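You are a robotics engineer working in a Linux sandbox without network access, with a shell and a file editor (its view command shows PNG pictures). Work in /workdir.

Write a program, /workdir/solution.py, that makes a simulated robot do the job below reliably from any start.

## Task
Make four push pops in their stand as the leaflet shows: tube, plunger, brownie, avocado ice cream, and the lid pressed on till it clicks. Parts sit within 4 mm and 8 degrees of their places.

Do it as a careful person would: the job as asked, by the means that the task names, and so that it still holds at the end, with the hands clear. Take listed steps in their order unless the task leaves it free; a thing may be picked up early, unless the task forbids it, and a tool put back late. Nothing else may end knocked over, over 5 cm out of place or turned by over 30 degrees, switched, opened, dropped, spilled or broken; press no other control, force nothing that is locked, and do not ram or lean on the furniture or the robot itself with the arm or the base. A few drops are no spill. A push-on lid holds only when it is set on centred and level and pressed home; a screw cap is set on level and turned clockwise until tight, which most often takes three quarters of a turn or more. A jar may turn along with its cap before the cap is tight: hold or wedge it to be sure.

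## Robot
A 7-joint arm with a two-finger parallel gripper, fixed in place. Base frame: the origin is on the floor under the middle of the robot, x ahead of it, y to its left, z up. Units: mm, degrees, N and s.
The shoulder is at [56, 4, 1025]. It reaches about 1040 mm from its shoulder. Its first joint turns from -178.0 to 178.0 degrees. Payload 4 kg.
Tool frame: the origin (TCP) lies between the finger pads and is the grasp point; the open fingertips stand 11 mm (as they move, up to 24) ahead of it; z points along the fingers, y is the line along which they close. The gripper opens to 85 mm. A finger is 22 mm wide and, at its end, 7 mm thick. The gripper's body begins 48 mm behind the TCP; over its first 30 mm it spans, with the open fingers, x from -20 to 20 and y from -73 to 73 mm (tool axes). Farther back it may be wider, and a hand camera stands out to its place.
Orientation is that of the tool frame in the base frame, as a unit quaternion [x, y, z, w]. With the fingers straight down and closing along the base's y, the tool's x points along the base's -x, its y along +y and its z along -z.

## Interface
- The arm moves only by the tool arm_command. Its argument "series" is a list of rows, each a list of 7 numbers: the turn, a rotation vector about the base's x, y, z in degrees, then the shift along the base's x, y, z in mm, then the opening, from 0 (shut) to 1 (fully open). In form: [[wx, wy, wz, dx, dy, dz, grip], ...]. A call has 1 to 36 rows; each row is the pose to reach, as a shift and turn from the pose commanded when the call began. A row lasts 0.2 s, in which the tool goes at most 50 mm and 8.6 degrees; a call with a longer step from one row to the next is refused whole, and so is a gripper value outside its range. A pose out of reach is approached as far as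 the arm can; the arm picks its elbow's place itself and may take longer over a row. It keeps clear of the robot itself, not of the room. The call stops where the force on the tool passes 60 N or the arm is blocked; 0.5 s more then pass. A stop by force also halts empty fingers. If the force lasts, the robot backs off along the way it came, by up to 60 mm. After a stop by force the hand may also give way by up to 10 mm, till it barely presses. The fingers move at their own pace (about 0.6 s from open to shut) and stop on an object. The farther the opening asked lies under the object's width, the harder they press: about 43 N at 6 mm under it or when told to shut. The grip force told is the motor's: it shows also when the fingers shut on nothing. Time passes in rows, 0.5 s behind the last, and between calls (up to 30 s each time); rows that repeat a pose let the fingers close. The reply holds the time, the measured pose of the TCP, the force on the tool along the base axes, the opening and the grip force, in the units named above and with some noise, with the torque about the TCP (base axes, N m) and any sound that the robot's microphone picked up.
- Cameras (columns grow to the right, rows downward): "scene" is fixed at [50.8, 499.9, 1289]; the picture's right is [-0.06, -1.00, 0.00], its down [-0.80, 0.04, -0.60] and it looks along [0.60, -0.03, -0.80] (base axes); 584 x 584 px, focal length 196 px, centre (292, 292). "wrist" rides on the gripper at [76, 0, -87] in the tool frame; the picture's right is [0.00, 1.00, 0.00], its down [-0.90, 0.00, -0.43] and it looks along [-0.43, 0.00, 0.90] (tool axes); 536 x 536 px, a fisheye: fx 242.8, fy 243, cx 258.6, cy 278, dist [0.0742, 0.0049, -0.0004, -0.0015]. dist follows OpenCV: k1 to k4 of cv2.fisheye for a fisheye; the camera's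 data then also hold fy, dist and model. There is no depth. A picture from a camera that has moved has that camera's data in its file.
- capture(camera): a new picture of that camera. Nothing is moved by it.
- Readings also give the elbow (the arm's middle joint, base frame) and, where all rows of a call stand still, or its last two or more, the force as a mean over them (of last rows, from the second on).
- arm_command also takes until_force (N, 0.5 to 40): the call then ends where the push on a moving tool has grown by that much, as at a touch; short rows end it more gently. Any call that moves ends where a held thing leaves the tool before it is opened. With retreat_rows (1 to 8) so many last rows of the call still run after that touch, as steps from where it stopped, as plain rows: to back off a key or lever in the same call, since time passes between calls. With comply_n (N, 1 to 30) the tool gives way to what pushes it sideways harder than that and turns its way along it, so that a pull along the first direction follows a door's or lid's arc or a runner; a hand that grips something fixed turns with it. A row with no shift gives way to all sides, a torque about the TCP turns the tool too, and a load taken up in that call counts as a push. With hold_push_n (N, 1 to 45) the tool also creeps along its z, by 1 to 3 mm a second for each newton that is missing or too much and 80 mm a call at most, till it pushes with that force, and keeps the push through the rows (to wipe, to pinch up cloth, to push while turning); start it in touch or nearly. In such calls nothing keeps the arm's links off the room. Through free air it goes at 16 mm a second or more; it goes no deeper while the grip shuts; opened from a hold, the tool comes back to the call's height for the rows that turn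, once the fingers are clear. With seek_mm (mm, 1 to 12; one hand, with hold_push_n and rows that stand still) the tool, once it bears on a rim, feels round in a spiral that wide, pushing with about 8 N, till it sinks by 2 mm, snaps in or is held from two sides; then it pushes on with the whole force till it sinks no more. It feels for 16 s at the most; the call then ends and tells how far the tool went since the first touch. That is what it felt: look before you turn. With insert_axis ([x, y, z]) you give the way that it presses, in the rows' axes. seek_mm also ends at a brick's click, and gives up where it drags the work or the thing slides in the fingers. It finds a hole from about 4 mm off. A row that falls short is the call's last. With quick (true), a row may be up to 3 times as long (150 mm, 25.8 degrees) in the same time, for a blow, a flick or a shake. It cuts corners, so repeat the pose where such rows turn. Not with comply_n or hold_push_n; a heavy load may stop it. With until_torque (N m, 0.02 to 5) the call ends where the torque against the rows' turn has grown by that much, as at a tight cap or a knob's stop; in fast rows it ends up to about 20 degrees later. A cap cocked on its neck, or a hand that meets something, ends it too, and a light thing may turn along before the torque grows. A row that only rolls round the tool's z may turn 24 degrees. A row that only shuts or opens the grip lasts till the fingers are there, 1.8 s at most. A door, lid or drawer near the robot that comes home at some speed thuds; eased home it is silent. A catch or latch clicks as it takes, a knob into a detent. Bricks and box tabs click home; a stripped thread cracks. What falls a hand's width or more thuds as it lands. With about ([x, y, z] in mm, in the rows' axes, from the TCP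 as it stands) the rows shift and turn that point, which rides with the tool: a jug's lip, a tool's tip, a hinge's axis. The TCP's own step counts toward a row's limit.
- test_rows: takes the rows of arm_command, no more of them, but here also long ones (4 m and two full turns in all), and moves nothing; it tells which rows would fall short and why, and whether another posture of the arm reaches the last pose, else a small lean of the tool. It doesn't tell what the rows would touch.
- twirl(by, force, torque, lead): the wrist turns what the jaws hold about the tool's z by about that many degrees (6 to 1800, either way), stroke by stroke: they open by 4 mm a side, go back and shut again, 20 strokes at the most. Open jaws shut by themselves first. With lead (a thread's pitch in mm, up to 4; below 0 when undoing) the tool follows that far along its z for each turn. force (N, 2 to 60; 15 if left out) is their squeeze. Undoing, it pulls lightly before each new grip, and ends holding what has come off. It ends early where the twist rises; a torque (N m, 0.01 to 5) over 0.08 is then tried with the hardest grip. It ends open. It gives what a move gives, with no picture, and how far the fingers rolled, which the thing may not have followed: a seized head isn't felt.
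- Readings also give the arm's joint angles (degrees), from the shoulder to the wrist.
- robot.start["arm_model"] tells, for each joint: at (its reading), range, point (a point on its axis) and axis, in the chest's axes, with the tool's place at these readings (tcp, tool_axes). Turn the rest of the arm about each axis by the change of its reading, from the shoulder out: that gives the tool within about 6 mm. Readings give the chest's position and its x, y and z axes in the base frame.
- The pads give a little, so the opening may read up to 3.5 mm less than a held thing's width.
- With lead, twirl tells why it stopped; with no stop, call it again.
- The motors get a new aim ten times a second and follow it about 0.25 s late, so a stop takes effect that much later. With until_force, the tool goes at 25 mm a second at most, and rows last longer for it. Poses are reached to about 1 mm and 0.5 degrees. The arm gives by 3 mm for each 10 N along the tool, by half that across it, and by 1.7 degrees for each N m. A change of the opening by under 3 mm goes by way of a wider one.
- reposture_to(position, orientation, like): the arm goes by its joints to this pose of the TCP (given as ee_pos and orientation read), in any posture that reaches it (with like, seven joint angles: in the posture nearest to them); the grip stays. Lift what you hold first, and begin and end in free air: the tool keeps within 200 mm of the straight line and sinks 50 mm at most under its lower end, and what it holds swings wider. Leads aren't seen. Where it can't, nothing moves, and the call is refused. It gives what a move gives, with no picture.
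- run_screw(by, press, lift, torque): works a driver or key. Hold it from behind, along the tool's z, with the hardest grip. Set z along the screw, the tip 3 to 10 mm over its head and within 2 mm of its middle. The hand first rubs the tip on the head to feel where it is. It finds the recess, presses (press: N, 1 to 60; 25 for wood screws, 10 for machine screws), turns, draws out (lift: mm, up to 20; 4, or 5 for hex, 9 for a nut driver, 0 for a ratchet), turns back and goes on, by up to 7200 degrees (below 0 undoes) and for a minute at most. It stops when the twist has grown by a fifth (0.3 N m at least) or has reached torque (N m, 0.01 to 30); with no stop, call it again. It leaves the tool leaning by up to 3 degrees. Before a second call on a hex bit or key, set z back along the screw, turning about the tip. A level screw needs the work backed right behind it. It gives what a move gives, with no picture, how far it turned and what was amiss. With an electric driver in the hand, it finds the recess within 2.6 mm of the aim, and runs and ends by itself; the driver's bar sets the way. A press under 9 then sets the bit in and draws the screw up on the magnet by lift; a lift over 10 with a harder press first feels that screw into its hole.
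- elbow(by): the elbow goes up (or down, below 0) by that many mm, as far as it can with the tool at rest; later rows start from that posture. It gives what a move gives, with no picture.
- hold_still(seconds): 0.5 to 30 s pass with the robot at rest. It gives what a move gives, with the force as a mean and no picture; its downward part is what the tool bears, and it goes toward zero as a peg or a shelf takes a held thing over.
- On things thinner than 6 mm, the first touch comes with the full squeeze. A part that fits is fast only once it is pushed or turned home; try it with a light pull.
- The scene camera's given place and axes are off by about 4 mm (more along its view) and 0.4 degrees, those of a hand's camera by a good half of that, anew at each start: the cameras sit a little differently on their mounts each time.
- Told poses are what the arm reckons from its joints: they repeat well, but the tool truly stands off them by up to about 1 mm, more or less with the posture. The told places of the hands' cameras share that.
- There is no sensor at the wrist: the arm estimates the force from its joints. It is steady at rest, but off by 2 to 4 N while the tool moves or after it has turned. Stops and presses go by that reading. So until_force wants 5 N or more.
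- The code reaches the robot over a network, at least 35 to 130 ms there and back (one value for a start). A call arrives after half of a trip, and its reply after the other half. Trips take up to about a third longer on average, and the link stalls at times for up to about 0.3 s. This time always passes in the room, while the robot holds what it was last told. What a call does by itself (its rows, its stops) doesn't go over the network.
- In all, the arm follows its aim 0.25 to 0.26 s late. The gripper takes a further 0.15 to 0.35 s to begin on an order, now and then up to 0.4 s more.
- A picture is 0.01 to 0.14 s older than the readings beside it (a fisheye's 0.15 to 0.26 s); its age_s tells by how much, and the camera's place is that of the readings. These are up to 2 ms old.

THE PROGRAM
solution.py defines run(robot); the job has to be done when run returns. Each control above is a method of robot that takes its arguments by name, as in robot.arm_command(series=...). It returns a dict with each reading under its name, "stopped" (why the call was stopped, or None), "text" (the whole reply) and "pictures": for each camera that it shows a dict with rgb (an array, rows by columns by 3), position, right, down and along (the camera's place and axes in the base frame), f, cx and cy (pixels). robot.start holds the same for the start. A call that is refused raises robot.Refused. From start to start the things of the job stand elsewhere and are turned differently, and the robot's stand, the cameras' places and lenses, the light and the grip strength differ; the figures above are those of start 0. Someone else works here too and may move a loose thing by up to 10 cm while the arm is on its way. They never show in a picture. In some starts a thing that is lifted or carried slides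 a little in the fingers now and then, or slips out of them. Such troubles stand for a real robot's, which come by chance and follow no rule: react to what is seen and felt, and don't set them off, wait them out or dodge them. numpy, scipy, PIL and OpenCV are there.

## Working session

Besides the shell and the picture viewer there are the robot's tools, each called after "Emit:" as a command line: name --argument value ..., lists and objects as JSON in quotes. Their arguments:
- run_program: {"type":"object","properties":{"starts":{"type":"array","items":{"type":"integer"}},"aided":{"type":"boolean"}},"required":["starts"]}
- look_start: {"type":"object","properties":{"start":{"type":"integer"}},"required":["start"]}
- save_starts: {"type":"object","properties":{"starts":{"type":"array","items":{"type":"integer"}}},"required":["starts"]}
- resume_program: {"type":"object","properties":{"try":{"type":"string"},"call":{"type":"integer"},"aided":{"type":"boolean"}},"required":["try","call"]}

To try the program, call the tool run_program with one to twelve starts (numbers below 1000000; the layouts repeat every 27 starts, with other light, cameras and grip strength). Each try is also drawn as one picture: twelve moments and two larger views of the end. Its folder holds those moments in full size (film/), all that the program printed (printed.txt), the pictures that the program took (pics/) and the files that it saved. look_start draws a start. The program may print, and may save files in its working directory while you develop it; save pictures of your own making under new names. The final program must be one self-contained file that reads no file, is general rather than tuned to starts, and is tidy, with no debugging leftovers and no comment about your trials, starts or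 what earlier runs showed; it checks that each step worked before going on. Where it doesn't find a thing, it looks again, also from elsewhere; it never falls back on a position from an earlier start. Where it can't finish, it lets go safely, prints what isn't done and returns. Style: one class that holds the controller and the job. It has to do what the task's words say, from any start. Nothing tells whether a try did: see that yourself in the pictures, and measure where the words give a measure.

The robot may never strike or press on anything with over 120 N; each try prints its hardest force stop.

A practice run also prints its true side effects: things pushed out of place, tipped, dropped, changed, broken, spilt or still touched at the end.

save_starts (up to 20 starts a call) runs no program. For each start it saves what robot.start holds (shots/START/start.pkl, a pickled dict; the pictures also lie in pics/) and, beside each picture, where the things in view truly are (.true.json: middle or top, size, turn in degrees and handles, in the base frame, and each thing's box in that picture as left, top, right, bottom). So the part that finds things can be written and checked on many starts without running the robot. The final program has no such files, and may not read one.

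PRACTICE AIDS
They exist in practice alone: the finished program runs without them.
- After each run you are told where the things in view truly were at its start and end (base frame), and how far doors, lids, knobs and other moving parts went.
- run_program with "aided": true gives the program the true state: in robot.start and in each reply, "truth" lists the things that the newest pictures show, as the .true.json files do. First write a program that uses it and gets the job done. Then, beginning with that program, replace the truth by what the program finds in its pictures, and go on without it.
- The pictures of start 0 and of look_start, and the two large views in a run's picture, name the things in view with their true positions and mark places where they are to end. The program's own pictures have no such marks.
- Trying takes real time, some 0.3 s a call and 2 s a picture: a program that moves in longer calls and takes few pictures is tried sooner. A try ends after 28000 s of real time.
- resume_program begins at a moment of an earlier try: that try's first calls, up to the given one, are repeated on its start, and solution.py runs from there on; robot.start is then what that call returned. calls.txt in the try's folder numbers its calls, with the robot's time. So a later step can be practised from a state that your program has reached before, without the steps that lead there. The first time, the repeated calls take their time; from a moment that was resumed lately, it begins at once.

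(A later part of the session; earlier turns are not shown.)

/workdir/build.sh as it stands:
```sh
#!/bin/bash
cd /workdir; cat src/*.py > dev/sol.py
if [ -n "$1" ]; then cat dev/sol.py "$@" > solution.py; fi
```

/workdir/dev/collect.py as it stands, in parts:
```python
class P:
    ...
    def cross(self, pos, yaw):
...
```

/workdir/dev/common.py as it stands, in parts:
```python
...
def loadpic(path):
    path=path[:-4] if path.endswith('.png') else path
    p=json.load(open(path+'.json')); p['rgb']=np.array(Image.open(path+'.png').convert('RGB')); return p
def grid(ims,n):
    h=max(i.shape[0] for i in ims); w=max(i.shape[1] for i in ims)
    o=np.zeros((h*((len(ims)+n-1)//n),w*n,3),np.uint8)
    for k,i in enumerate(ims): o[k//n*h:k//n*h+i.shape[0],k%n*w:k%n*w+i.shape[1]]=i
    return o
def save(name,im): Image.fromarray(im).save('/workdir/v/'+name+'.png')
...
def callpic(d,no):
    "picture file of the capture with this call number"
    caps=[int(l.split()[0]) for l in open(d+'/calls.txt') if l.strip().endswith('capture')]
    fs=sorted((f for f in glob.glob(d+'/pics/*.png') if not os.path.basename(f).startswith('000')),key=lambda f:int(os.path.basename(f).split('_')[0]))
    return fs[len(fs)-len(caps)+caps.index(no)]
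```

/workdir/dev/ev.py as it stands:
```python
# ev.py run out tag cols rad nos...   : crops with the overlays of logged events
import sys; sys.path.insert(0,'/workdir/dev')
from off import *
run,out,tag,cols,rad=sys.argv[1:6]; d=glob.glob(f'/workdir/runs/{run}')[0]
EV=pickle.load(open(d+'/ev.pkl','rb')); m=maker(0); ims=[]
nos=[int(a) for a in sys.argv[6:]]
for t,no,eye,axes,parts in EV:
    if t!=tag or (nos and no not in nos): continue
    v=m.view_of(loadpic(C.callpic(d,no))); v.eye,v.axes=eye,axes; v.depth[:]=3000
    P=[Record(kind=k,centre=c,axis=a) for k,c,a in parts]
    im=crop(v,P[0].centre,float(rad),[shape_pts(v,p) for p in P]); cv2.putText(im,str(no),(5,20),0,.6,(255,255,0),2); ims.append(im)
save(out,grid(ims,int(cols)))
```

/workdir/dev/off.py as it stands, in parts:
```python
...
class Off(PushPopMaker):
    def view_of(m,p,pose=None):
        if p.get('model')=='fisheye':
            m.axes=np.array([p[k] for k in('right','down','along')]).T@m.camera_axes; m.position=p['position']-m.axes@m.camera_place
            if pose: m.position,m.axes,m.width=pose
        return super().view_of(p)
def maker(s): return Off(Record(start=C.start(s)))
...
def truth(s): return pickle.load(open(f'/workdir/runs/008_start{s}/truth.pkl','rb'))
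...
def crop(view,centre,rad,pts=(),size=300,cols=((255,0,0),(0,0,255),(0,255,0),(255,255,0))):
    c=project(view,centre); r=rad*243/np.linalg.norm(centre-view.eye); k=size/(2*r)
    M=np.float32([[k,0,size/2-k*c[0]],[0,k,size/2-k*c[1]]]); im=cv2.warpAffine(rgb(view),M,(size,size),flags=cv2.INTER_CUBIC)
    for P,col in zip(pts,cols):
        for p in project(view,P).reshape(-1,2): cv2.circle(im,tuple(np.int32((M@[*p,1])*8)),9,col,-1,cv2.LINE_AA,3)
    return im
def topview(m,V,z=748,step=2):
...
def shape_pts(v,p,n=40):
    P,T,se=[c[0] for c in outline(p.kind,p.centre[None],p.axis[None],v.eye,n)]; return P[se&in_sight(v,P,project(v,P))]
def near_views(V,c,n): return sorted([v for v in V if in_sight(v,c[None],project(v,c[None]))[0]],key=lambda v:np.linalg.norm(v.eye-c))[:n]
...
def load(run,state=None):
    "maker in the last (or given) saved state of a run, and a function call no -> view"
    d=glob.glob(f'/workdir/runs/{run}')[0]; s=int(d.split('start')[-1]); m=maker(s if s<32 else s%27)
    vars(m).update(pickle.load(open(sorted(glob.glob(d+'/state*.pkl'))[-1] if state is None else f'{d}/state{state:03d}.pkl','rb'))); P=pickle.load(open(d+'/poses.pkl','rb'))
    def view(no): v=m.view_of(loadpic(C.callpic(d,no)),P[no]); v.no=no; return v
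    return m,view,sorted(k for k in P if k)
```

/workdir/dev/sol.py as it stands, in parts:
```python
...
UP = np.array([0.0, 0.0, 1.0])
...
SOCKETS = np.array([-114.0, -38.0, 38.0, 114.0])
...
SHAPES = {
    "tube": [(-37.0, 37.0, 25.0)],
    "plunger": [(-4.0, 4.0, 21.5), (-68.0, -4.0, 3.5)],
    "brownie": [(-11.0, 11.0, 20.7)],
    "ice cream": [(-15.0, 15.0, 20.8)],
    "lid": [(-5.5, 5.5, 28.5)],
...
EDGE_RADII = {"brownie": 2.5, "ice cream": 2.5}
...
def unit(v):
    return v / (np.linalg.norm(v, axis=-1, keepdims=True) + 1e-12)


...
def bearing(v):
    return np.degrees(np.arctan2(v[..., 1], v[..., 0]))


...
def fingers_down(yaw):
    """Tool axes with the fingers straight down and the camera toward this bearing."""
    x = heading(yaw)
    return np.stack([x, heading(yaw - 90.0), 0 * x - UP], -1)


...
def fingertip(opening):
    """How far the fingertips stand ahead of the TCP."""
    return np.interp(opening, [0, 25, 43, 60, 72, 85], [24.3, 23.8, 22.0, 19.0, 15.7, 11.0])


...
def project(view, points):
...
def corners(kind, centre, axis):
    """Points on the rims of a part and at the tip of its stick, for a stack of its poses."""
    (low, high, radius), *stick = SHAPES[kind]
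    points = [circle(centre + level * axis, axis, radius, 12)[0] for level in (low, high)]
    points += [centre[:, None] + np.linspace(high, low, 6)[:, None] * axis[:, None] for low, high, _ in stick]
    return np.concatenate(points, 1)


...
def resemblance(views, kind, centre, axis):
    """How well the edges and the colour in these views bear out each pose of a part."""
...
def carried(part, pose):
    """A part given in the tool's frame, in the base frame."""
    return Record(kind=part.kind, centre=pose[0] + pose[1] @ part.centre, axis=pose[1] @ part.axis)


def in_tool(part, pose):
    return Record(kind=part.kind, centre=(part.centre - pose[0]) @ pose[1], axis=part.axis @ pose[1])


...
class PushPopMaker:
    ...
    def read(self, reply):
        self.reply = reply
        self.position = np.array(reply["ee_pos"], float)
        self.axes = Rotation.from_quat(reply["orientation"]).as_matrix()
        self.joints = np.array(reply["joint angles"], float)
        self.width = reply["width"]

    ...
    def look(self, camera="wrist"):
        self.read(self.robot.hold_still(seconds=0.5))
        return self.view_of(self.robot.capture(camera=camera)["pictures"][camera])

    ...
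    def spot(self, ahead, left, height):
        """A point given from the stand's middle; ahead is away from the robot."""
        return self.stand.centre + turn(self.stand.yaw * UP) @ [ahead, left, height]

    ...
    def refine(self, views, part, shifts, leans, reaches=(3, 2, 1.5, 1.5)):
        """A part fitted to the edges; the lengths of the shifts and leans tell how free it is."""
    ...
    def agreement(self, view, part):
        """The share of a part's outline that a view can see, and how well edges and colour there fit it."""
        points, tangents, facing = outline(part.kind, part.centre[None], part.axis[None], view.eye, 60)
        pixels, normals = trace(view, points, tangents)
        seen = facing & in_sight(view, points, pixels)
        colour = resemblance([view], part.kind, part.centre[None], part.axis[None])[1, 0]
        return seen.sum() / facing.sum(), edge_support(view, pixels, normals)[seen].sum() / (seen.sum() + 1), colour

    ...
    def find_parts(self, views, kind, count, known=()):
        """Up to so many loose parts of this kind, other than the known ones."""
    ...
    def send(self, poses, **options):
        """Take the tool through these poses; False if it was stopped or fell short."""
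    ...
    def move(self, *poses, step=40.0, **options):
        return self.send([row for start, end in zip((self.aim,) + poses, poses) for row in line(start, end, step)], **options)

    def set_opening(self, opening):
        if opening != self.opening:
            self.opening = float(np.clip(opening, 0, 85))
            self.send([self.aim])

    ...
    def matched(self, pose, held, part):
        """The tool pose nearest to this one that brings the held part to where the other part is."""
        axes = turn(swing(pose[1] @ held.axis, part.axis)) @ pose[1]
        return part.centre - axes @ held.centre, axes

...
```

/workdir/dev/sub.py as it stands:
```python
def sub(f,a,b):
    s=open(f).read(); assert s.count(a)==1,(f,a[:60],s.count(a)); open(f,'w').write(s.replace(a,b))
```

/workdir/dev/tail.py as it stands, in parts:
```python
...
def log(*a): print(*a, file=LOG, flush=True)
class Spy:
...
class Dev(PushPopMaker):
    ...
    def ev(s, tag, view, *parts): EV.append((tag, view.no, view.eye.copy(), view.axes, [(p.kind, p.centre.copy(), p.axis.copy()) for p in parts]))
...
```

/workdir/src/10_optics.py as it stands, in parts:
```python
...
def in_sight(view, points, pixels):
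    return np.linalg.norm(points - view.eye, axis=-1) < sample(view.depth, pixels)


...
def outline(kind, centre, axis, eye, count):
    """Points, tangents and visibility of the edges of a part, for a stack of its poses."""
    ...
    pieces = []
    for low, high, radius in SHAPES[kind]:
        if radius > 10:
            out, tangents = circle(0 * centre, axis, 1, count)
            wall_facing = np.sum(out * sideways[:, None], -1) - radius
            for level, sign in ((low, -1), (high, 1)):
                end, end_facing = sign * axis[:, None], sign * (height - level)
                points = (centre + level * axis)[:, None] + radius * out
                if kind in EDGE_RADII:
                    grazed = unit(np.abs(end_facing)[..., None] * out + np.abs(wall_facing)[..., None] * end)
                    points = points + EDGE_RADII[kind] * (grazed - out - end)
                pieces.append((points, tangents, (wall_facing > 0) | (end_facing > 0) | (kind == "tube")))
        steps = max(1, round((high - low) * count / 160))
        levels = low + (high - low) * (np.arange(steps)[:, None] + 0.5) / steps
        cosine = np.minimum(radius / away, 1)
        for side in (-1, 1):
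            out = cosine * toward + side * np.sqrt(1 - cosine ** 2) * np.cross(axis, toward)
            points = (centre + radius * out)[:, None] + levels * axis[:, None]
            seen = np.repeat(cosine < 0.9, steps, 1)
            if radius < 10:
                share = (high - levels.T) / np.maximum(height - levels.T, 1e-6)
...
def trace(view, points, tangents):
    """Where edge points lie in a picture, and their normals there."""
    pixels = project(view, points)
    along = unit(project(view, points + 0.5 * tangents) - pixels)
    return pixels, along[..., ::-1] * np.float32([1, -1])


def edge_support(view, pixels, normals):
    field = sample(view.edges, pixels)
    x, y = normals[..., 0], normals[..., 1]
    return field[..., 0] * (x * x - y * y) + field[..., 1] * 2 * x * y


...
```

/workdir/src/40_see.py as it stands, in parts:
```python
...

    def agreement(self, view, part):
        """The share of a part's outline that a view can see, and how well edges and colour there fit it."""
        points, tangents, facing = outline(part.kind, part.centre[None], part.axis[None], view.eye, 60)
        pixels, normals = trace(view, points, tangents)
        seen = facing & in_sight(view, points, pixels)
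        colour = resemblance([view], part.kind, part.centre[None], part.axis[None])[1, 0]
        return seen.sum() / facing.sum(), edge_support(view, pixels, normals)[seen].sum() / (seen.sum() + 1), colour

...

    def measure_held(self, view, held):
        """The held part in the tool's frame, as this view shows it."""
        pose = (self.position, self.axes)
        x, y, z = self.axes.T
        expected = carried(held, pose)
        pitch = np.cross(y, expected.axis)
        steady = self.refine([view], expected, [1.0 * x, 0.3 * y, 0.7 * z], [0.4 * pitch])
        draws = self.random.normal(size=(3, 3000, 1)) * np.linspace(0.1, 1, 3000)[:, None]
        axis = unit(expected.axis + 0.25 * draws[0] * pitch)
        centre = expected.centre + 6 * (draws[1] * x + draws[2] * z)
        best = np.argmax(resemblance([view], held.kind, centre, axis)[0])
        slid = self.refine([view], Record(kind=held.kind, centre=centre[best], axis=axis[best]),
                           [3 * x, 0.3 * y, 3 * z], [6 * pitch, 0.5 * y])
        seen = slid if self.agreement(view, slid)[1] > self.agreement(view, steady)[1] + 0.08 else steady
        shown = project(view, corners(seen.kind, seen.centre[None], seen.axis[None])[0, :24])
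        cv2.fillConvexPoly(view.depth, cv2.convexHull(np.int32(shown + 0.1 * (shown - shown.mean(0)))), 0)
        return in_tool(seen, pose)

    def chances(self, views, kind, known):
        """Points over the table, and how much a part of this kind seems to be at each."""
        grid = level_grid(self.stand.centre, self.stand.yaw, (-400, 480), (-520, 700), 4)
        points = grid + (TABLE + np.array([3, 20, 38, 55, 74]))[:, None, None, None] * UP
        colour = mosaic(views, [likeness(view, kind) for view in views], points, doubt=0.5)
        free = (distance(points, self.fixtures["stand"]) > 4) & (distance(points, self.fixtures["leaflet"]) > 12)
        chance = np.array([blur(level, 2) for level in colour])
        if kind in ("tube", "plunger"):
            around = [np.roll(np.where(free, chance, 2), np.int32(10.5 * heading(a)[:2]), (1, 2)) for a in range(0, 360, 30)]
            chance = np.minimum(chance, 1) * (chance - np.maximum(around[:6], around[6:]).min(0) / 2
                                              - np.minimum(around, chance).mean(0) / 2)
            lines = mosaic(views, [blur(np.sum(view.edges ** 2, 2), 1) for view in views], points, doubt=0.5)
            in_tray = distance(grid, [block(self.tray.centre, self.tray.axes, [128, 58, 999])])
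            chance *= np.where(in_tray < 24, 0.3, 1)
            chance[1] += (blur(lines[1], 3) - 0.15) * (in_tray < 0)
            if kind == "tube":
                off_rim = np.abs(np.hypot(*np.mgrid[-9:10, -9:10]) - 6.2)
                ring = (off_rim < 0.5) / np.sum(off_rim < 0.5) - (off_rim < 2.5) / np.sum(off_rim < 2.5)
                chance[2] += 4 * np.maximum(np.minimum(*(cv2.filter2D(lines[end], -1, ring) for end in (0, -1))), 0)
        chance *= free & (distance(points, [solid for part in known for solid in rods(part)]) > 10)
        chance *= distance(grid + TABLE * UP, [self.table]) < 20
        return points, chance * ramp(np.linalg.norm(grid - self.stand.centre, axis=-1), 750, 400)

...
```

View /workdir/v/a.png

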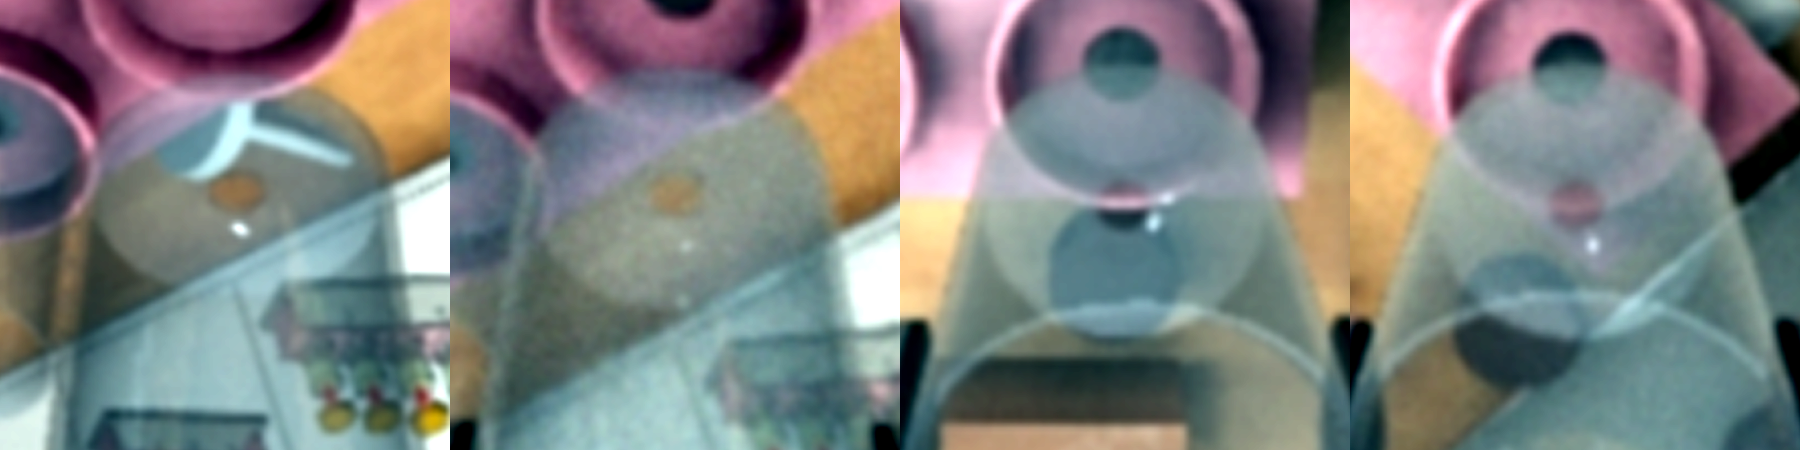

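```bash
cd /workdir && cat > dev/exp3.py <<'EOF'

def run(robot):
    m = Dev(Spy(robot)); st = pickle.load(open('/workdir/runs/009_start5/state168.pkl', 'rb'))
    for k in ('stand', 'fixtures', 'tray', 'table', 'mount_error', 'wood', 'seated', 'loose', 'camera_place', 'camera_axes', 'shoulder'): setattr(m, k, st[k])
    c = m.spot(0, SOCKETS[1], 0)
    def snap(tag):
        m.look()
        log(tag, '#%d' % m.robot.n, m.position - c, m.width, m.reply['wrist_force'], [(t['name'][-5:], (t['centre'] - c).round(1).tolist(), t['tilt']) for t in m.robot.truth if np.linalg.norm((t['centre'] - c)[:2]) < 30])
    snap('before'); m.opening = 31
    m.set_opening(52); snap('open')
    m.move((m.aim[0] + 30 * UP, m.aim[1]), step=15)
    E = []
    for i in range(12): m.send([(m.aim[0] + [0.2, 0, 0], m.aim[1])]); E.append(m.position - m.aim[0])
    log('creep', *E)
    for d in (1, 3):
        E = []
        for i in range(6): m.send([(m.aim[0] + d * UP, m.aim[1]), m.aim]); E.append(m.position - m.aim[0])
        log('bob', d, *E)
    for d in (1, 2):
        E = []
        for i in range(6): m.send([(m.aim[0] + d * (-1) ** i * UP, m.aim[1])]); E.append(m.position - m.aim[0])
        log('alt', d, *E)
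    d = unit(np.array([-5., 8, 0])); R = fingers_down(bearing(d)); z = 892.5 + fingertip(40)
    m.move((c + 18 * d + (z + 30) * UP, R)); m.set_opening(48); m.move((c + 18 * d + (z + 5) * UP, R)); snap('over')
    m.move((c + 18 * d + (z - 5) * UP, R), step=1, until_force=6); snap('touch')
    m.move((c + 18 * d + z * UP, R)); m.set_opening(30); snap('shut')
    m.move((m.aim[0] + 12 * UP, R), step=3); snap('lift')
    axis = unit(UP - 0.325 * d); held = in_tool(Record(kind='plunger', centre=c + 888.4 * UP, axis=axis), (c + 18 * d + z * UP, R))
    pose = m.matched(m.aim, held, Record(centre=c + 900 * UP, axis=UP)); m.move(pose); snap('level')
    m.move((pose[0] - 6 * UP, pose[1]), step=2); snap('low')
    m.set_opening(50); snap('open')
EOF
./build.sh dev/tail.py dev/exp3.py
```

```text
(no output)
```

Emit:
resume_program --try "runs/009_start5" --call 185 --aided true

```text
start 5: the program ran to its end; ended at 356 s after 66 calls; force stops 0; side effects: none; picture: runs/013_start5/film.png
truly, at the start (base frame, mm): push pop stand middle [520.0, 308.0, 786.0], turned -45.0 degrees; push pop tube middle [241.0, 317.0, 777.0], turned -23.0 degrees; plunger middle [322.0, 285.0, 780.0], turned -46.0 degrees; brownie round middle [627.0, 56.0, 755.0], turned 100.0 degrees; avocado ice cream round middle [516.0, 180.0, 755.0], turned 42.0 degrees; push pop tube middle [470.0, 632.0, 777.0], turned 32.0 degrees; plunger middle [372.0, 232.0, 780.0], turned -46.0 degrees; brownie round middle [855.0, 257.0, 751.0], turned -164.0 degrees; avocado ice cream round middle [706.0, 134.0, 759.0], turned 66.0 degrees; push pop tube middle [347.0, 463.0, 777.0], turned -97.0 degrees; plunger middle [382.0, 165.0, 770.0], turned -72.0 degrees; brownie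 round middle [563.0, -56.0, 751.0], turned 48.0 degrees; avocado ice cream round middle [667.0, -101.0, 755.0], turned 110.0 degrees; push pop tube middle [524.0, 436.0, 777.0], turned 58.0 degrees; plunger middle [344.0, 352.0, 752.0], turned 59.0 degrees; brownie round middle [882.0, 150.0, 751.0], turned 144.0 degrees
truly, at the end (base frame, mm): push pop stand middle [520.0, 308.0, 786.0], turned -45.0 degrees; push pop tube middle [546.0, 281.0, 855.0], turned -60.0 degrees; plunger middle [545.0, 281.0, 797.0], turned -29.0 degrees; brownie round middle [627.0, 56.0, 755.0], turned 100.0 degrees; avocado ice cream round middle [516.0, 180.0, 755.0], turned 42.0 degrees; push pop tube middle [439.0, 388.0, 855.0], turned 32.0 degrees; plunger middle [601.0, 228.0, 797.0], turned 24.0 degrees; brownie round middle [855.0, 257.0, 751.0], turned -164.0 degrees; avocado ice cream round middle [706.0, 134.0, 759.0], turned 66.0 degrees; push pop tube middle [493.0, 335.0, 855.0], turned -98.0 degrees; plunger middle [382.0, 165.0, 770.0], turned -71.0 degrees; brownie round middle [563.0, -56.0, 751.0], turned 48.0 degrees; avocado ice cream round middle [667.0, -101.0, 755.0], turned 110.0 degrees; push pop tube middle [600.0, 228.0, 855.0], turned 58.0 degrees; plunger middle [344.0, 352.0, 752.0], turned 59.0 degrees; brownie round middle [882.0, 150.0, 751.0], turned 144.0 degrees
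```

```bash
cd /workdir && cut -c1-260 runs/013_start5/log.txt
```

```text
before #2 [  1.8   0.4 916.3] 42.4 [0.4, 1.2, 1.0] [(' tube', [1.6, -0.5, 855.0], 0), ('unger', [2.6, 0.5, 870.0], 1)]
open #5 [  1.8   0.4 916.3] 52.0 [0.3, 1.7, 1.1] [(' tube', [1.6, -0.5, 855.0], 0), ('unger', [-3.4, 7.5, 858.0], 18)]
creep [-0.8 -0.3 -0.1] [-1.1 -0.2 -0.1] [-1.2 -0.3 -0.1] [-1.4 -0.3 -0.1] [-0.4  0.1  0.1] [-0.6  0.1  0.3] [-0.8  0.1  0.2] [-0.2 -0.2  0. ] [-0.5 -0.1  0. ] [-0.6 -0.1  0.1] [-0.9 -0.1  0. ] [-1.  -0.1  0.1]
bob 1 [-0.7  0.2 -0.5] [-0.8  0.2 -0.1] [-0.7  0.1 -0.1] [-0.7  0.2  0. ] [-0.7  0.2  0. ] [-0.9  0.   0.2]
bob 3 [-0.7  0.3  0.1] [-0.7  0.3  0.2] [-0.6  0.3 -0.1] [-0.8  0.2 -0.2] [-0.8  0.2  0. ] [-0.7  0.3 -0.4]
alt 1 [-0.9  0.1 -0.2] [-0.6  0.1 -0.5] [-0.7  0.1 -0.4] [-0.8  0.  -0.3] [-0.4  0.1 -0.4] [-0.6  0.2 -0.2]
alt 2 [-0.8  0.   0. ] [-0.5  0.1 -0.7] [-0.5  0.2  0. ] [-0.8  0.1 -0.2] [-0.7 -0.1  0.3] [-0.8 -0.1 -0.2]
over #47 [-10.   14.8 920. ] 48.0 [2.2, 2.9, 0.4] [(' tube', [1.6, -0.5, 855.0], 0), ('unger', [-3.4, 7.5, 858.0], 18)]
touch #50 [ -9.5  15.5 909.8] 48.0 [-0.4, 0.2, 0.6] [(' tube', [0.6, -0.5, 855.0], 0), ('unger', [-4.4, 6.5, 858.0], 18)]
shut #54 [ -9.2  15.4 914.5] 37.2 [-0.3, 0.3, 1.8] [(' tube', [0.6, -0.5, 855.0], 0), ('unger', [-4.4, 6.5, 858.0], 18)]
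lift #57 [-10.2  15.  926.5] 37.2 [-0.9, -0.9, 1.3] [(' tube', [0.6, -0.5, 855.0], 0), ('unger', [-5.4, 6.5, 870.0], 18)]
level #60 [-13.9  21.7 919.4] 37.2 [-0.2, -2.1, 1.6] [(' tube', [0.6, -0.5, 855.0], 0), ('unger', [0.6, -1.5, 869.0], 1)]
low #63 [-14.1  21.7 913.3] 37.2 [-0.5, -0.6, 1.6] [(' tube', [0.6, -0.5, 855.0], 0), ('unger', [0.6, -1.5, 863.0], 1)]
open #66 [-14.2  21.7 913.2] 50.0 [-0.4, -0.4, 1.4] [(' tube', [0.6, -0.5, 855.0], 0), ('unger', [-0.4, -0.5, 797.0], 0)]
```

```bash
cd /workdir
cd dev && cat > t26.py <<'EOF'
from off import *
def both(m,view,held):
    pose=(m.position,m.axes); x,y,z=m.axes.T; expected=carried(held,pose); pitch=np.cross(y,expected.axis)
    steady=m.refine([view],expected,[1.0*x,0.3*y,0.7*z],[0.4*pitch])
    draws=m.random.normal(size=(3,3000,1))*np.linspace(0.1,1,3000)[:,None]
    axis=unit(expected.axis+0.25*draws[0]*pitch); centre=expected.centre+6*(draws[1]*x+draws[2]*z)
    best=np.argmax(resemblance([view],held.kind,centre,axis)[0])
    slid=m.refine([view],Record(kind=held.kind,centre=centre[best],axis=axis[best]),[3*x,.3*y,3*z],[6*pitch,.5*y])
    f=lambda p:f'{((p.centre-expected.centre)@m.axes).round(1)} {np.degrees((p.axis-expected.axis)@pitch):.1f} e{m.agreement(view,p)[1]:.2f}'
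    return f(steady),f(slid),m.agreement(view,slid)[1]-m.agreement(view,steady)[1]
m,view,nos=load('011_start5'); EV=pickle.load(open('../runs/011_start5/ev.pkl','rb')); v=view(81)
k,c,a=[e for e in EV if e[1]==81][0][4][0]; held=in_tool(Record(kind=k,centre=c,axis=a),(m.position,m.axes))
for no in nos:
    if no>80:
        r=both(m,view(no),held)
        if r[2]>0.02: print(no,*r[:2])
for s in(0,5,10):
    d=f'/workdir/runs/009_start{s}'; m=maker(s); vars(m).update(pickle.load(open(d+'/state060.pkl','rb')))
    for t,no,eye,axes,parts in pickle.load(open(d+'/ev.pkl','rb')):
        if t=='held':
            k,c,a=parts[1]; m.width=2*SHAPES[k][0][2]; v=m.view_of(loadpic(C.callpic(d,no))); r=both(m,v,in_tool(Record(kind=k,centre=c,axis=a),(m.position,m.axes)))
            if r[2]>.03: print(s,no,k,*r[:2])
EOF
export OMP_NUM_THREADS=1 OPENBLAS_NUM_THREADS=1; ../build.sh; python t26.py
```

```text
91 [ 0.1  0.1 -0.2] 0.1 e0.59 [ 1.   0.1 -1.7] 2.0 e0.61
121 [ 0.1  0.  -0.2] 0.0 e0.59 [ 0.7  0.1 -1.2] 1.4 e0.61
138 [ 0.   0.  -0.1] 0.0 e0.59 [ 0.8  0.1 -1.4] 1.8 e0.62
208 [ 0.1 -0.  -0.2] 0.1 e0.61 [ 0.9  0.  -1.4] 1.6 e0.63
338 [ 0.1  0.1 -0.2] 0.1 e0.66 [-0.8  0.   3.9] -16.3 e0.72
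348 [ 0.1  0.1 -0.1] 0.1 e0.62 [-2.5  0.   6.1] -23.1 e0.76
418 [ 0.   0.1 -0. ] 0.1 e0.65 [-0.2  0.1  3.3] -14.2 e0.71
0 183 plunger [0.4 0.3 1.3] -0.1 e0.68 [-1.7  0.3  4.1] 6.7 e0.78
0 237 plunger [-1.1  0.2 -0.3] -0.0 e0.27 [5.6 0.1 2.9] -24.6 e0.34
0 310 brownie [-0.1 -0.  -0.5] -0.1 e0.61 [ 3.1 -0.1 -2.6] -23.9 e0.77
0 364 brownie [-0.   0.1 -0.1] -0.1 e0.61 [ 3. -0. -2.] -24.2 e0.74
0 391 brownie [-0.  -0.1 -0.4] -0.1 e0.46 [-3.5  0.4  2.6] -4.1 e0.70
0 445 ice cream [-1.6  0.6 -0.1] -0.1 e0.62 [-2.   0.6  0.6] -2.1 e0.69
0 472 ice cream [-1.4  0.6 -0. ] -0.0 e0.63 [-1.7  0.6  0.7] -3.2 e0.70
0 499 ice cream [ 0.3  0.8 -0.5] -0.2 e0.66 [ 1.   0.6 -2.1] 3.3 e0.69
0 553 lid [-0.5  0.6  0.4] 0.2 e0.69 [-4.3  0.4 10.1] -20.4 e0.73
5 210 plunger [-1.1 -0.  -0.2] -0.1 e0.69 [-1.5 -0.1  0.7] -4.5 e0.72
5 285 brownie [ 0.1 -0.2 -0.1] -0.1 e0.60 [ 1.7 -0.2 -0.5] -15.8 e0.67
5 312 brownie [-0.  -0.   0.1] 0.0 e0.60 [ 2.8  0.  -1.4] -23.7 e0.79
5 474 ice cream [-1.1  0.6  0. ] -0.0 e0.61 [-1.8  0.5  1.6] -3.9 e0.65
5 501 lid [ 0.7 -0.2  0.1] -0.0 e0.68 [-0.9 -0.1  6.2] -17.1 e0.73
10 331 brownie [ 0.5 -0.3 -0.2] -0.0 e0.61 [ 2.9 -0.1 -0.7] -28.4 e0.78
10 358 brownie [ 0.2 -0.1  0. ] -0.0 e0.29 [ 0.6  0.6 -3.2] -11.0 e0.71
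10 385 brownie [0.  0.1 0.2] -0.0 e0.44 [ 1.4  0.9 -4.4] 12.2 e0.76
10 412 brownie [ 0.1  0.1 -0.7] -0.1 e0.67 [0.8 0.1 2.6] -35.1 e0.71
```

```bash
cd /workdir && export OMP_NUM_THREADS=1 OPENBLAS_NUM_THREADS=1; python dev/ev.py 009_start10 a held 4 36 331 358 385 412; grep -E "held #(331|358|385|412)" -A0 runs/009_start10/log.txt; grep -c . runs/009_start10/log.txt; grep "held #" runs/009_start10/log.txt | cut -c1-50 | paste - - 
```

```text
  held #331 [ 1.4 -0.1  2.3] lean 28.8 [0.75, 0.79, 0.92] err [-0.1 -0.1  0.9]
--
  held #358 [-1.4  0.6  0. ] lean 11.2 [0.71, 0.71, 0.93] err [0.2 0.9 0.1]
--
  held #385 [-1.6  0.7  0.3] lean -10.4 [0.7, 0.73, 0.93] err [ 0.1  0.3 -0.1]
--
  held #412 [-3.4  0.1  4.5] lean -0.2 [0.7, 0.64, 0.93] err [-0.2 -0.5 -0.3]
177
  held #48 [0.1 1.1 0.1] lean 0.5 [0.77, 0.61, 1.8	  held #75 [-0.5  0.8  0.4] lean 0.3 [0.77, 0.62, 
  held #102 [-0.1  0.8 -0.3] lean 0.2 [0.77, 0.59,	  held #129 [-0.1  1.  -0.3] lean 0.2 [0.77, 0.59,
  held #156 [-0.1  0.4 -0.5] lean 0.0 [0.69, 0.65,	  held #183 [-1.2 -0.2 -0.9] lean 0.0 [0.73, 0.71,
  held #210 [-1.4  0.2  0.2] lean -0.1 [0.48, 0.81	  held #231 [-0.1 -0.2 -1. ] lean 0.5 [0.72, 0.77,
  held #258 [1.  1.  0.1] lean 0.1 [0.73, 0.67, 0.	  held #279 [-0.4 -0.1 -1.1] lean 0.5 [0.73, 0.77,
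  held #331 [ 1.4 -0.1  2.3] lean 28.8 [0.75, 0.79	  held #358 [-1.4  0.6  0. ] lean 11.2 [0.71, 0.71
  held #385 [-1.6  0.7  0.3] lean -10.4 [0.7, 0.73	  held #412 [-3.4  0.1  4.5] lean -0.2 [0.7, 0.64,
  held #439 [-2.9  0.6  5.1] lean 1.5 [0.69, 0.74,	  held #466 [-2.   0.4  4.3] lean 1.6 [0.66, 0.74,
  held #493 [-0.7 -0.   1.3] lean -0.1 [0.66, 0.65	  held #520 [-2.6 -0.1  3.8] lean -1.1 [0.68, 0.66
  held #547 [-0.5  0.  -0.2] lean -0.1 [0.77, 0.73	  held #574 [-0.5  0.9 -0. ] lean 0.0 [0.76, 0.75,
  held #601 [ 0.6 -0.1  0. ] lean -0.1 [0.76, 0.77	  held #628 [-0.3  0.6  0.2] lean 0.0 [0.82, 0.74,
```

View /workdir/v/a.png

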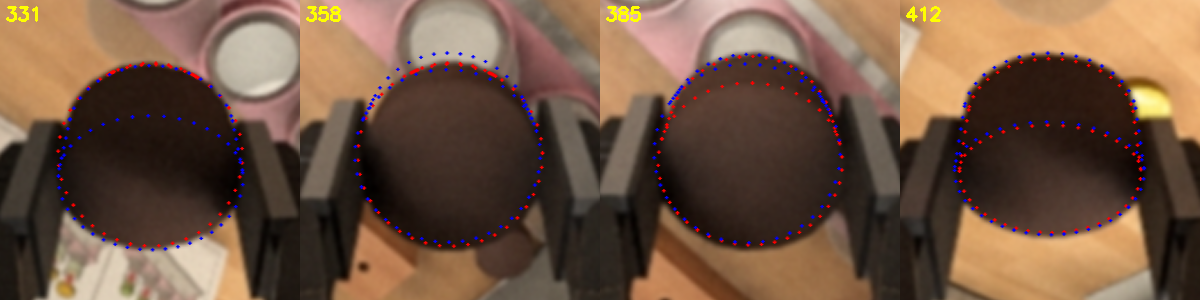

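```bash
cd /workdir && python - <<'EOF'
import sys; sys.path.insert(0,'dev')
from sub import sub
sub('src/10_optics.py','''                if kind in EDGE_RADII:
                    grazed = unit(np.abs(end_facing)[..., None] * out + np.abs(wall_facing)[..., None] * end)
                    points = points + EDGE_RADII[kind] * (grazed - out - end)
                pieces.append((points, tangents, (wall_facing > 0) | (end_facing > 0) | (kind == "tube")))
''','''                seen = (wall_facing > 0) | (end_facing > 0) | (kind == "tube")
                if kind in EDGE_RADII:
                    grazed = unit(np.abs(end_facing)[..., None] * out + np.abs(wall_facing)[..., None] * end)
                    points, seen = points + EDGE_RADII[kind] * (grazed - out - end), wall_facing * end_facing < 0
                pieces.append((points, tangents, seen))
''')
sub('dev/t26.py',"    return f(steady),f(slid),m.agreement(view,slid)[1]-m.agreement(view,steady)[1]","""    def evid(p):
        P,T,F=outline(p.kind,p.centre[None],p.axis[None],view.eye,60); px,n=trace(view,P,T); return ((edge_support(view,px,n)-.2)*(F&in_sight(view,P,px))).sum()
    return f(steady)+' %.0f'%evid(steady),f(slid)+' %.0f'%evid(slid),evid(slid)/evid(steady)-1.03""")
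EOF
./build.sh; cd dev; export OMP_NUM_THREADS=1 OPENBLAS_NUM_THREADS=1; python t26.py; cat t3.py t4.py; ls /tmp/prep*
```

```text
121 [ 0.1  0.  -0.2] 0.0 e0.59 30 [ 0.7  0.1 -1.2] 1.4 e0.61 32
138 [ 0.   0.  -0.1] 0.0 e0.59 31 [ 0.8  0.1 -1.4] 1.8 e0.62 32
348 [ 0.1  0.1 -0.1] 0.1 e0.62 32 [-2.5  0.   6.1] -23.1 e0.76 34
0 183 plunger [0.4 0.3 1.3] -0.1 e0.68 34 [-1.7  0.3  4.1] 6.7 e0.78 37
0 210 plunger [0.6 0.1 0.4] -0.0 e0.72 24 [ 1.5  0.1 -0.6] 12.1 e0.73 27
0 237 plunger [-1.1  0.2 -0.3] -0.0 e0.27 10 [5.6 0.1 2.9] -24.6 e0.34 19
0 310 brownie [-0.1 -0.  -0.5] -0.0 e0.70 25 [ 2.3 -0.1 -1.9] -19.0 e0.73 31
0 364 brownie [-0.1  0.1 -0.1] -0.0 e0.72 26 [ 2.4  0.1 -1.4] -20.8 e0.75 31
0 391 brownie [-1.7  0.4 -0.3] 0.0 e0.75 27 [-2.8  0.6  1.3] -1.8 e0.76 29
5 210 plunger [-1.1 -0.  -0.2] -0.1 e0.69 33 [-1.5 -0.1  0.7] -4.5 e0.72 36
5 258 plunger [0.7 0.5 0.2] -0.1 e0.46 25 [0.1 0.5 1.1] -1.1 e0.48 27
5 501 lid [ 0.7 -0.2  0.1] -0.0 e0.68 34 [-0.9 -0.1  6.2] -17.1 e0.73 37
10 358 brownie [-0.4 -0.1 -0.4] -0.0 e0.34 8 [-1.8  0.7 -0.9] -1.3 e0.76 30
10 385 brownie [-0.   0.1  0.2] 0.0 e0.50 18 [ 3.7  0.8 -5.9] -2.1 e0.77 32
from off import *
from multiprocessing import Pool
def f(s):
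    cv2.setNumThreads(1)
    m,V=prepared(s); t=time.time(); m.find_fixtures(V)
    print(s,m.mount_error,round(time.time()-t,1),[((b-(m.table.centre-m.table.axes@m.table.half))@m.table.axes)[:2].round() for b in (m.stand.centre,m.fixtures['rack'][0].centre,m.tray.centre)])
    pickle.dump((m,V),open(f'/tmp/prep{s}.pkl','wb'))
    return topview(m,V)
save('a',grid(Pool(2).map(f,SURV),3))
from off import *
from multiprocessing import Pool
def f(s):
    cv2.setNumThreads(1)
    m,V=pickle.load(open(f'/tmp/prep{s}.pkl','rb')); T=truth(s); out=f'{s:2}'; t=time.time()
    for v in V: v.likeness={}
    for kind in ('lid','ice cream','brownie','plunger','tube'):
        P=m.find_parts(V,kind,5,m.loose); m.loose+=P[:4]; out+=f' | {kind[0]}'
        for i,p in enumerate(P):
            c=p.centre-32*p.axis*(kind=='plunger'); ok=any(kind in t['name'] and np.linalg.norm(t['centre']-c)<4 for t in T) or (kind in('lid','ice cream') and abs(p.axis[2])>.99 and p.centre[2]<761)
            if i>=3 or not ok: out+=' %.2f'%p.score+('' if ok else 'x')
    print(out,round(time.time()-t))
    pickle.dump(m.loose,open(f'/tmp/loose{s}.pkl','wb'))
    return topview(m,V)
save('a',grid(Pool(2).map(f,SURV),3))
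/tmp/prep0.pkl
/tmp/prep1.pkl
/tmp/prep13.pkl
/tmp/prep15.pkl
/tmp/prep2.pkl
/tmp/prep22.pkl
/tmp/prep23.pkl
/tmp/prep3.pkl
/tmp/prep4.pkl
/tmp/prep5.pkl
/tmp/prep6.pkl
/tmp/prep8.pkl
```

```bash
cd /workdir && python - <<'EOF'
import sys,re; sys.path.insert(0,'dev')
from sub import sub
s=open('src/40_see.py').read(); a=s.index('    def measure_held'); b=s.index('    def chances')
s=s[:a]+'''    def measure_held(self, view, held):
        """The held part in the tool's frame: as it was gripped, slid, or slid and turned. Its pixels are masked."""
        pose, closing = (self.position, self.axes), self.axes[:, 1]
        expected = carried(held, pose)
        pitch, sight = np.cross(closing, expected.axis), unit(expected.centre - view.eye)
        draws = self.random.normal(size=(4, 2000, 1)) * np.linspace(0, 1.3, 2000)[:, None]
        fits = []
        for sideways, lengthways, swivel, charge in ((1.6, 0.7, 0.4, 0), (7, 7, 1, 0.06), (7, 7, 18, 0.14)):
            centre = (expected.centre + sideways * draws[0] * pitch + lengthways * draws[1] * expected.axis
                      + 0.4 * draws[2] * closing)
            axis = unit(expected.axis + np.radians(swivel) * draws[3] * pitch)
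            best = np.argmax(resemblance([view], held.kind, centre, axis)[0] - 0.012 * np.sum(draws[..., 0] ** 2, 0))
            part = self.refine([view], Record(kind=held.kind, centre=centre[best], axis=axis[best]),
                               [2 * np.cross(closing, sight), 0.5 * closing, 0.4 * lengthways * sight],
                               [swivel * pitch, 0.4 * closing], (2, 1.5, 1.5))
            fits.append((self.agreement(view, part, doubt=20)[1] - charge, part))
        seen = max(fits, key=lambda fit: fit[0])[1]
        shown = project(view, corners(seen.kind, seen.centre[None], seen.axis[None])[0, :24])
        cv2.fillConvexPoly(view.depth, cv2.convexHull(np.int32(shown + 0.1 * (shown - shown.mean(0)))), 0)
        return in_tool(seen, pose)

'''+s[b:]
open('src/40_see.py','w').write(s)
sub('src/40_see.py','def agreement(self, view, part):','def agreement(self, view, part, doubt=1):')
sub('src/40_see.py','edge_support(view, pixels, normals)[seen].sum() / (seen.sum() + 1), colour','edge_support(view, pixels, normals)[seen].sum() / (seen.sum() + doubt), colour')
EOF
./build.sh; cd dev; cat > t26.py <<'EOF'
from off import *
def go(m,v,held):
    o=m.measure_held(v,held); return np.r_[o.centre-held.centre,np.degrees((o.axis-held.axis)@np.cross([0,1,0],held.axis)),np.degrees((o.axis-held.axis)[1])]
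m,view,nos=load('011_start5'); EV=pickle.load(open('../runs/011_start5/ev.pkl','rb')); v=view(81)
k,c,a=[e for e in EV if e[1]==81][0][4][0]; held=in_tool(Record(kind=k,centre=c,axis=a),(m.position,m.axes))
R=np.array([go(m,view(no),held) for no in nos if no>80]); print(R.mean(0),R.std(0),abs(R).max(0))
A={}
for s in(0,5,10):
    d=f'/workdir/runs/009_start{s}'; m=maker(s); vars(m).update(pickle.load(open(d+'/state060.pkl','rb')))
    for t,no,eye,axes,parts in pickle.load(open(d+'/ev.pkl','rb')):
        if t=='held':
            k,c,a=parts[1]; m.width=2*SHAPES[k][0][2]; v=m.view_of(loadpic(C.callpic(d,no))); r=go(m,v,in_tool(Record(kind=k,centre=c,axis=a),(m.position,m.axes))); A.setdefault(k,[]).append(r)
            if abs(r).max()>2: print(s,no,k,r)
for k,R in A.items(): print(k,np.mean(R,0),np.std(R,0))
EOF
export OMP_NUM_THREADS=1 OPENBLAS_NUM_THREADS=1; python t26.py; python t3.py >/dev/null; python t4.py
```

```text
[-0.02  0.06 -0.06  0.02  0.02] [0.08 0.05 0.12 0.1  0.11] [0.24 0.14 0.33 0.26 0.35]
0 258 plunger [-2.58  0.9   0.33 -0.42 -0.01]
0 391 brownie [-2.06  0.96  0.06 -0.04 -0.05]
10 183 plunger [-2.09 -0.12  0.27 -0.15  0.15]
10 385 brownie [ 3.31  1.05 -5.71  0.33 -0.  ]
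tube [-0.26  0.29  0.08 -0.18 -0.05] [0.25 0.62 0.27 0.22 0.26]
plunger [-0.38  0.34 -0.   -0.15 -0.03] [1.   0.57 0.7  0.27 0.17]
brownie [-0.16  0.28 -0.5  -0.02 -0.  ] [1.29 0.49 1.59 0.12 0.03]
ice cream [-0.26  0.48  0.09 -0.02 -0.01] [0.93 0.49 0.23 0.08 0.03]
lid [-0.2   0.26  0.21  0.1   0.05] [0.64 0.51 0.19 0.12 0.06]
 2 | l 0.71 | i 0.71 | b 0.70 | p 0.64 0.35x | t 0.64 0.37x 46
 3 | l 0.74 | i 0.59 | b 0.60 | p 0.51 0.38x | t 0.64 0.35x 41
 4 | l 0.73 | i 0.65 | b 0.68 | p 0.47 0.37x | t 0.67 0.36x 40
 5 | l 0.73 | i 0.65 | b 0.69 | p 0.59 0.36x | t 0.62 0.39x 42
13 | l 0.60 | i 0.67 | b 0.70 | p 0.58 0.36x | t 0.65 0.33x 42
15 | l 0.72 | i 0.63 | b 0.65 | p 0.60 0.37x | t 0.63 41
 0 | l 0.73 | i 0.65 | b 0.67 | p 0.50 0.38x | t 0.64 0.36x 45
 1 | l 0.73 | i 0.68 | b 0.69 | p 0.49 0.36x | t 0.64 43
 6 | l 0.74 | i | b 0.72 | p 0.49 0.35x | t 0.65 0.49x 40
 8 | l 0.71 | i 0.69 | b 0.71 | p 0.49 0.37x | t 0.62 0.42x 42
22 | l 0.64 | i 0.63 | b 0.65 | p 0.59 0.36x | t 0.63 41
23 | l 0.73 0.40x | i 0.63 | b 0.72 | p 0.53 0.38x | t 0.65 0.41x 41
```

```bash
cd /workdir/dev; cat > t27.py <<'EOF'
from off import *
m,V=pickle.load(open('/tmp/prep6.pkl','rb')); L=pickle.load(open('/tmp/loose6.pkl','rb')); m.loose=L
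print([(p.centre.round(),round(p.score,2)) for p in L if p.kind=='ice cream'],[(t['centre'],t.get('tilt')) for t in truth(6) if 'cream' in t['name']])
ims=[topview(m,V)]
s=10; d=f'/workdir/runs/009_start{s}'; m=maker(s); vars(m).update(pickle.load(open(d+'/state060.pkl','rb')))
for t,no,eye,axes,parts in pickle.load(open(d+'/ev.pkl','rb')):
    if t=='held' and no in(358,385):
        k,c,a=parts[1]; m.width=42; v=m.view_of(loadpic(C.callpic(d,no))); e=Record(kind=k,centre=c,axis=a); D=v.depth.copy(); o=carried(m.measure_held(v,in_tool(e,(m.position,m.axes))),(m.position,m.axes)); v.depth=D
        ims.append(crop(v,c,32,[shape_pts(v,o),shape_pts(v,e)],365))
save('a',grid(ims,3))
EOF
python t27.py; grep -B3 -A8 "held #385" ../runs/009_start10/log.txt | cut -c1-150 | grep -v shift
```

```text
[(array([593., 124., 759.]), np.float64(0.73)), (array([837., 124., 755.]), np.float64(0.66)), (array([653.,  60., 759.]), np.float64(0.62))] [([838.0, 125.0, 755.0], 0), ([653.0, 61.0, 759.0], 0), ([594.0, 124.0, 759.0], 0)]
    true [('unger', [-0.5, 0.4, 797.0], 0), ('round', [0.5, 1.4, 844.0], 0), (' tube', [-0.5, 0.4, 855.0], 0)]
PLAN #370 brownie brownie [-140.4 -260.   749.8] -> 2 cost 0.7 lean 20.0 w 42+14 tilt 8 2s
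  pick #381 True corr [-0.6 -0.4  0. ] w 41.6
  held #385 [-1.6  0.7  0.3] lean -10.4 [0.7, 0.73, 0.93] err [ 0.1  0.3 -0.1]
  seat #397 brownie 2 OK [[1.0, 0.63, 0.87], [1.0, 0.79, 0.93]] [-2.5 -0.4 -0.1] [-1.2  1.4 -0.1]
    true [(' tube', [-1.5, 1.4, 855.0], 0), ('unger', [-0.5, 1.4, 797.0], 0), ('round', [-1.5, 2.4, 844.0], 0)]
PLAN #397 brownie brownie [ -89.  -178.8  751. ] -> 3 cost 0.7 lean -15.0 w 42+14 tilt 15 1s
  pick #408 True corr [-0.4  0.6 -0.1] w 41.9
  held #412 [-3.4  0.1  4.5] lean -0.2 [0.7, 0.64, 0.93] err [-0.2 -0.5 -0.3]
```

View /workdir/v/a.png

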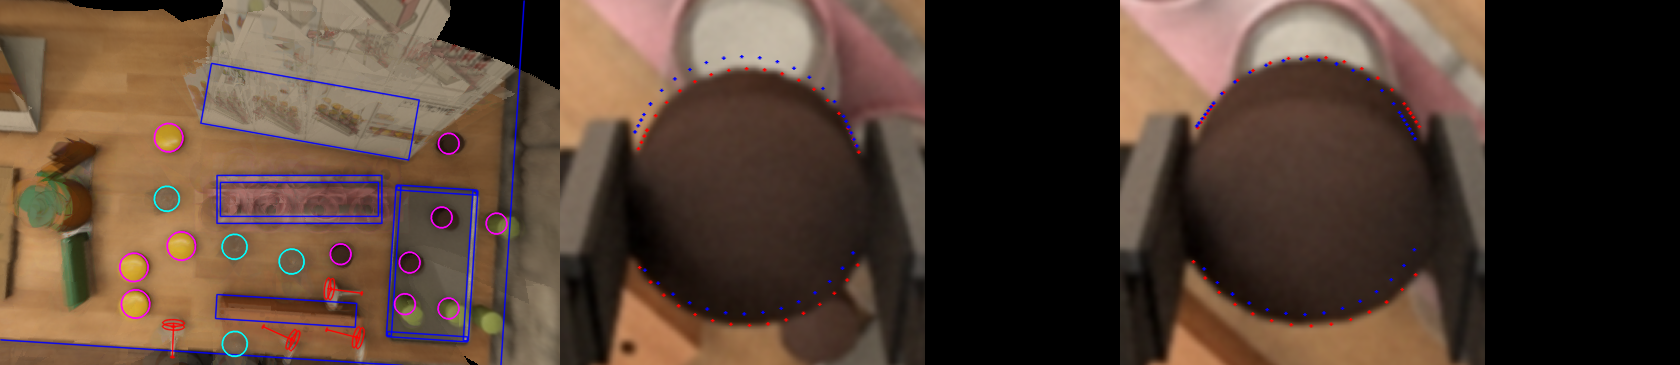

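```bash
cd /workdir/dev; cat > t27.py <<'EOF'
from off import *
m,V=pickle.load(open('/tmp/prep6.pkl','rb')); m.loose=[]
o=m.identify; ims=[]
def ident(views,kind,seed):
    p=o(views,kind,seed); print(seed.round(),p.centre,p.axis,round(p.score,2),resemblance(views,kind,p.centre[None],p.axis[None]).ravel())
    if p.score<.5 and len(ims)<5: ims.extend(crop(v,p.centre,50,[shape_pts(v,p)],250) for v in near_views(V,seed,5))
    return p
m.identify=ident; m.find_parts(V,'ice cream',4)
if ims: save('a',grid(ims,5))
EOF
python t27.py
```

```text
[591. 133. 778.] [592.88 124.17 759.  ] [0. 0. 1.] 0.73 [0.68 0.98 0.  ]
[591. 144. 795.] [592.88 124.14 759.  ] [0. 0. 1.] 0.73 [0.68 0.98 0.  ]
[826. 139. 778.] [836.8  124.07 755.  ] [0. 0. 1.] 0.66 [0.6  0.97 0.  ]
[814. 155. 795.] [834.89 126.92 757.69] [ 0.55 -0.81  0.18] 0.59 [0.57 0.97 0.  ]
[801. 177. 814.] [813.65 160.07 766.95] [ 0.41 -0.69  0.6 ] 0.14 [0.17 0.47 0.08]
[640.  85. 795.] [651.42  63.36 763.96] [0.74 0.62 0.28] 0.56 [0.49 0.96 0.09]
[591.  90. 743.] [592.87 124.   759.  ] [0. 0. 1.] 0.73 [0.69 0.98 0.  ]
[636.  99. 814.] [650.88  66.28 766.17] [ 0.3  -0.95  0.03] 0.55 [0.48 0.95 0.08]
[592. 158. 814.] [593.28 125.09 761.24] [0.09 0.97 0.22] 0.66 [0.62 0.97 0.  ]
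[813. 167. 778.] [833.75 128.91 759.57] [ 0.53 -0.82  0.2 ] 0.61 [0.56 0.96 0.  ]
[796. 171. 795.] [814.24 157.3  770.84] [ 0.5  -0.53  0.68] 0.19 [0.21 0.54 0.1 ]
[789. 193. 814.] [763.94 203.71 750.72] [-0.23  0.39  0.89] -0.06 [0.69 0.   0.  ]
[806. 146. 778.] [832.82 131.52 762.54] [-0.47  0.84  0.28] 0.56 [0.49 0.95 0.  ]
[584. 155. 778.] [593.26 125.12 761.33] [0.05 0.97 0.25] 0.67 [0.62 0.97 0.  ]
[589. 167. 795.] [593.68 133.91 769.25] [-0.06 -0.98  0.2 ] 0.62 [0.56 0.93 0.01]
[814. 150. 760.] [836.68 124.24 755.  ] [0. 0. 1.] 0.66 [0.6  0.97 0.  ]
[816. 164. 814.] [829.14 135.55 764.29] [-0.55  0.45  0.71] 0.48 [0.4  0.96 0.04]
[834. 154. 795.] [832.86 130.07 760.82] [-0.94 -0.24  0.24] 0.58 [0.51 0.97 0.  ]
[841.  89. 743.] [837.57 122.89 755.  ] [0. 0. 1.] 0.66 [0.6  0.97 0.  ]
[651.  32. 743.] [652.75  59.5  759.  ] [0. 0. 1.] 0.61 [0.56 0.96 0.12]
[594. 178. 814.] [586.7  145.69 770.3 ] [ 0.42 -0.9   0.12] 0.25 [0.24 0.65 0.13]
[197. 641. 760.] [193.07 640.7  761.33] [ 0.91 -0.37  0.2 ] 0.12 [0.2  0.49 0.07]
[185. 603. 778.] [182.36 592.51 774.6 ] [-0.66  0.46  0.6 ] 0.08 [0.13 0.4  0.01]
[203. 630. 778.] [194.08 640.17 762.34] [ 0.95 -0.25  0.19] 0.12 [0.19 0.48 0.1 ]
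[183. 626. 760.] [191.84 646.26 762.37] [-0.7   0.63  0.32] 0.13 [0.28 0.45 0.07]
[169. 580. 778.] [146.25 582.1  767.54] [-0.73  0.5   0.46] 0.13 [0.13 0.49 0.03]
```

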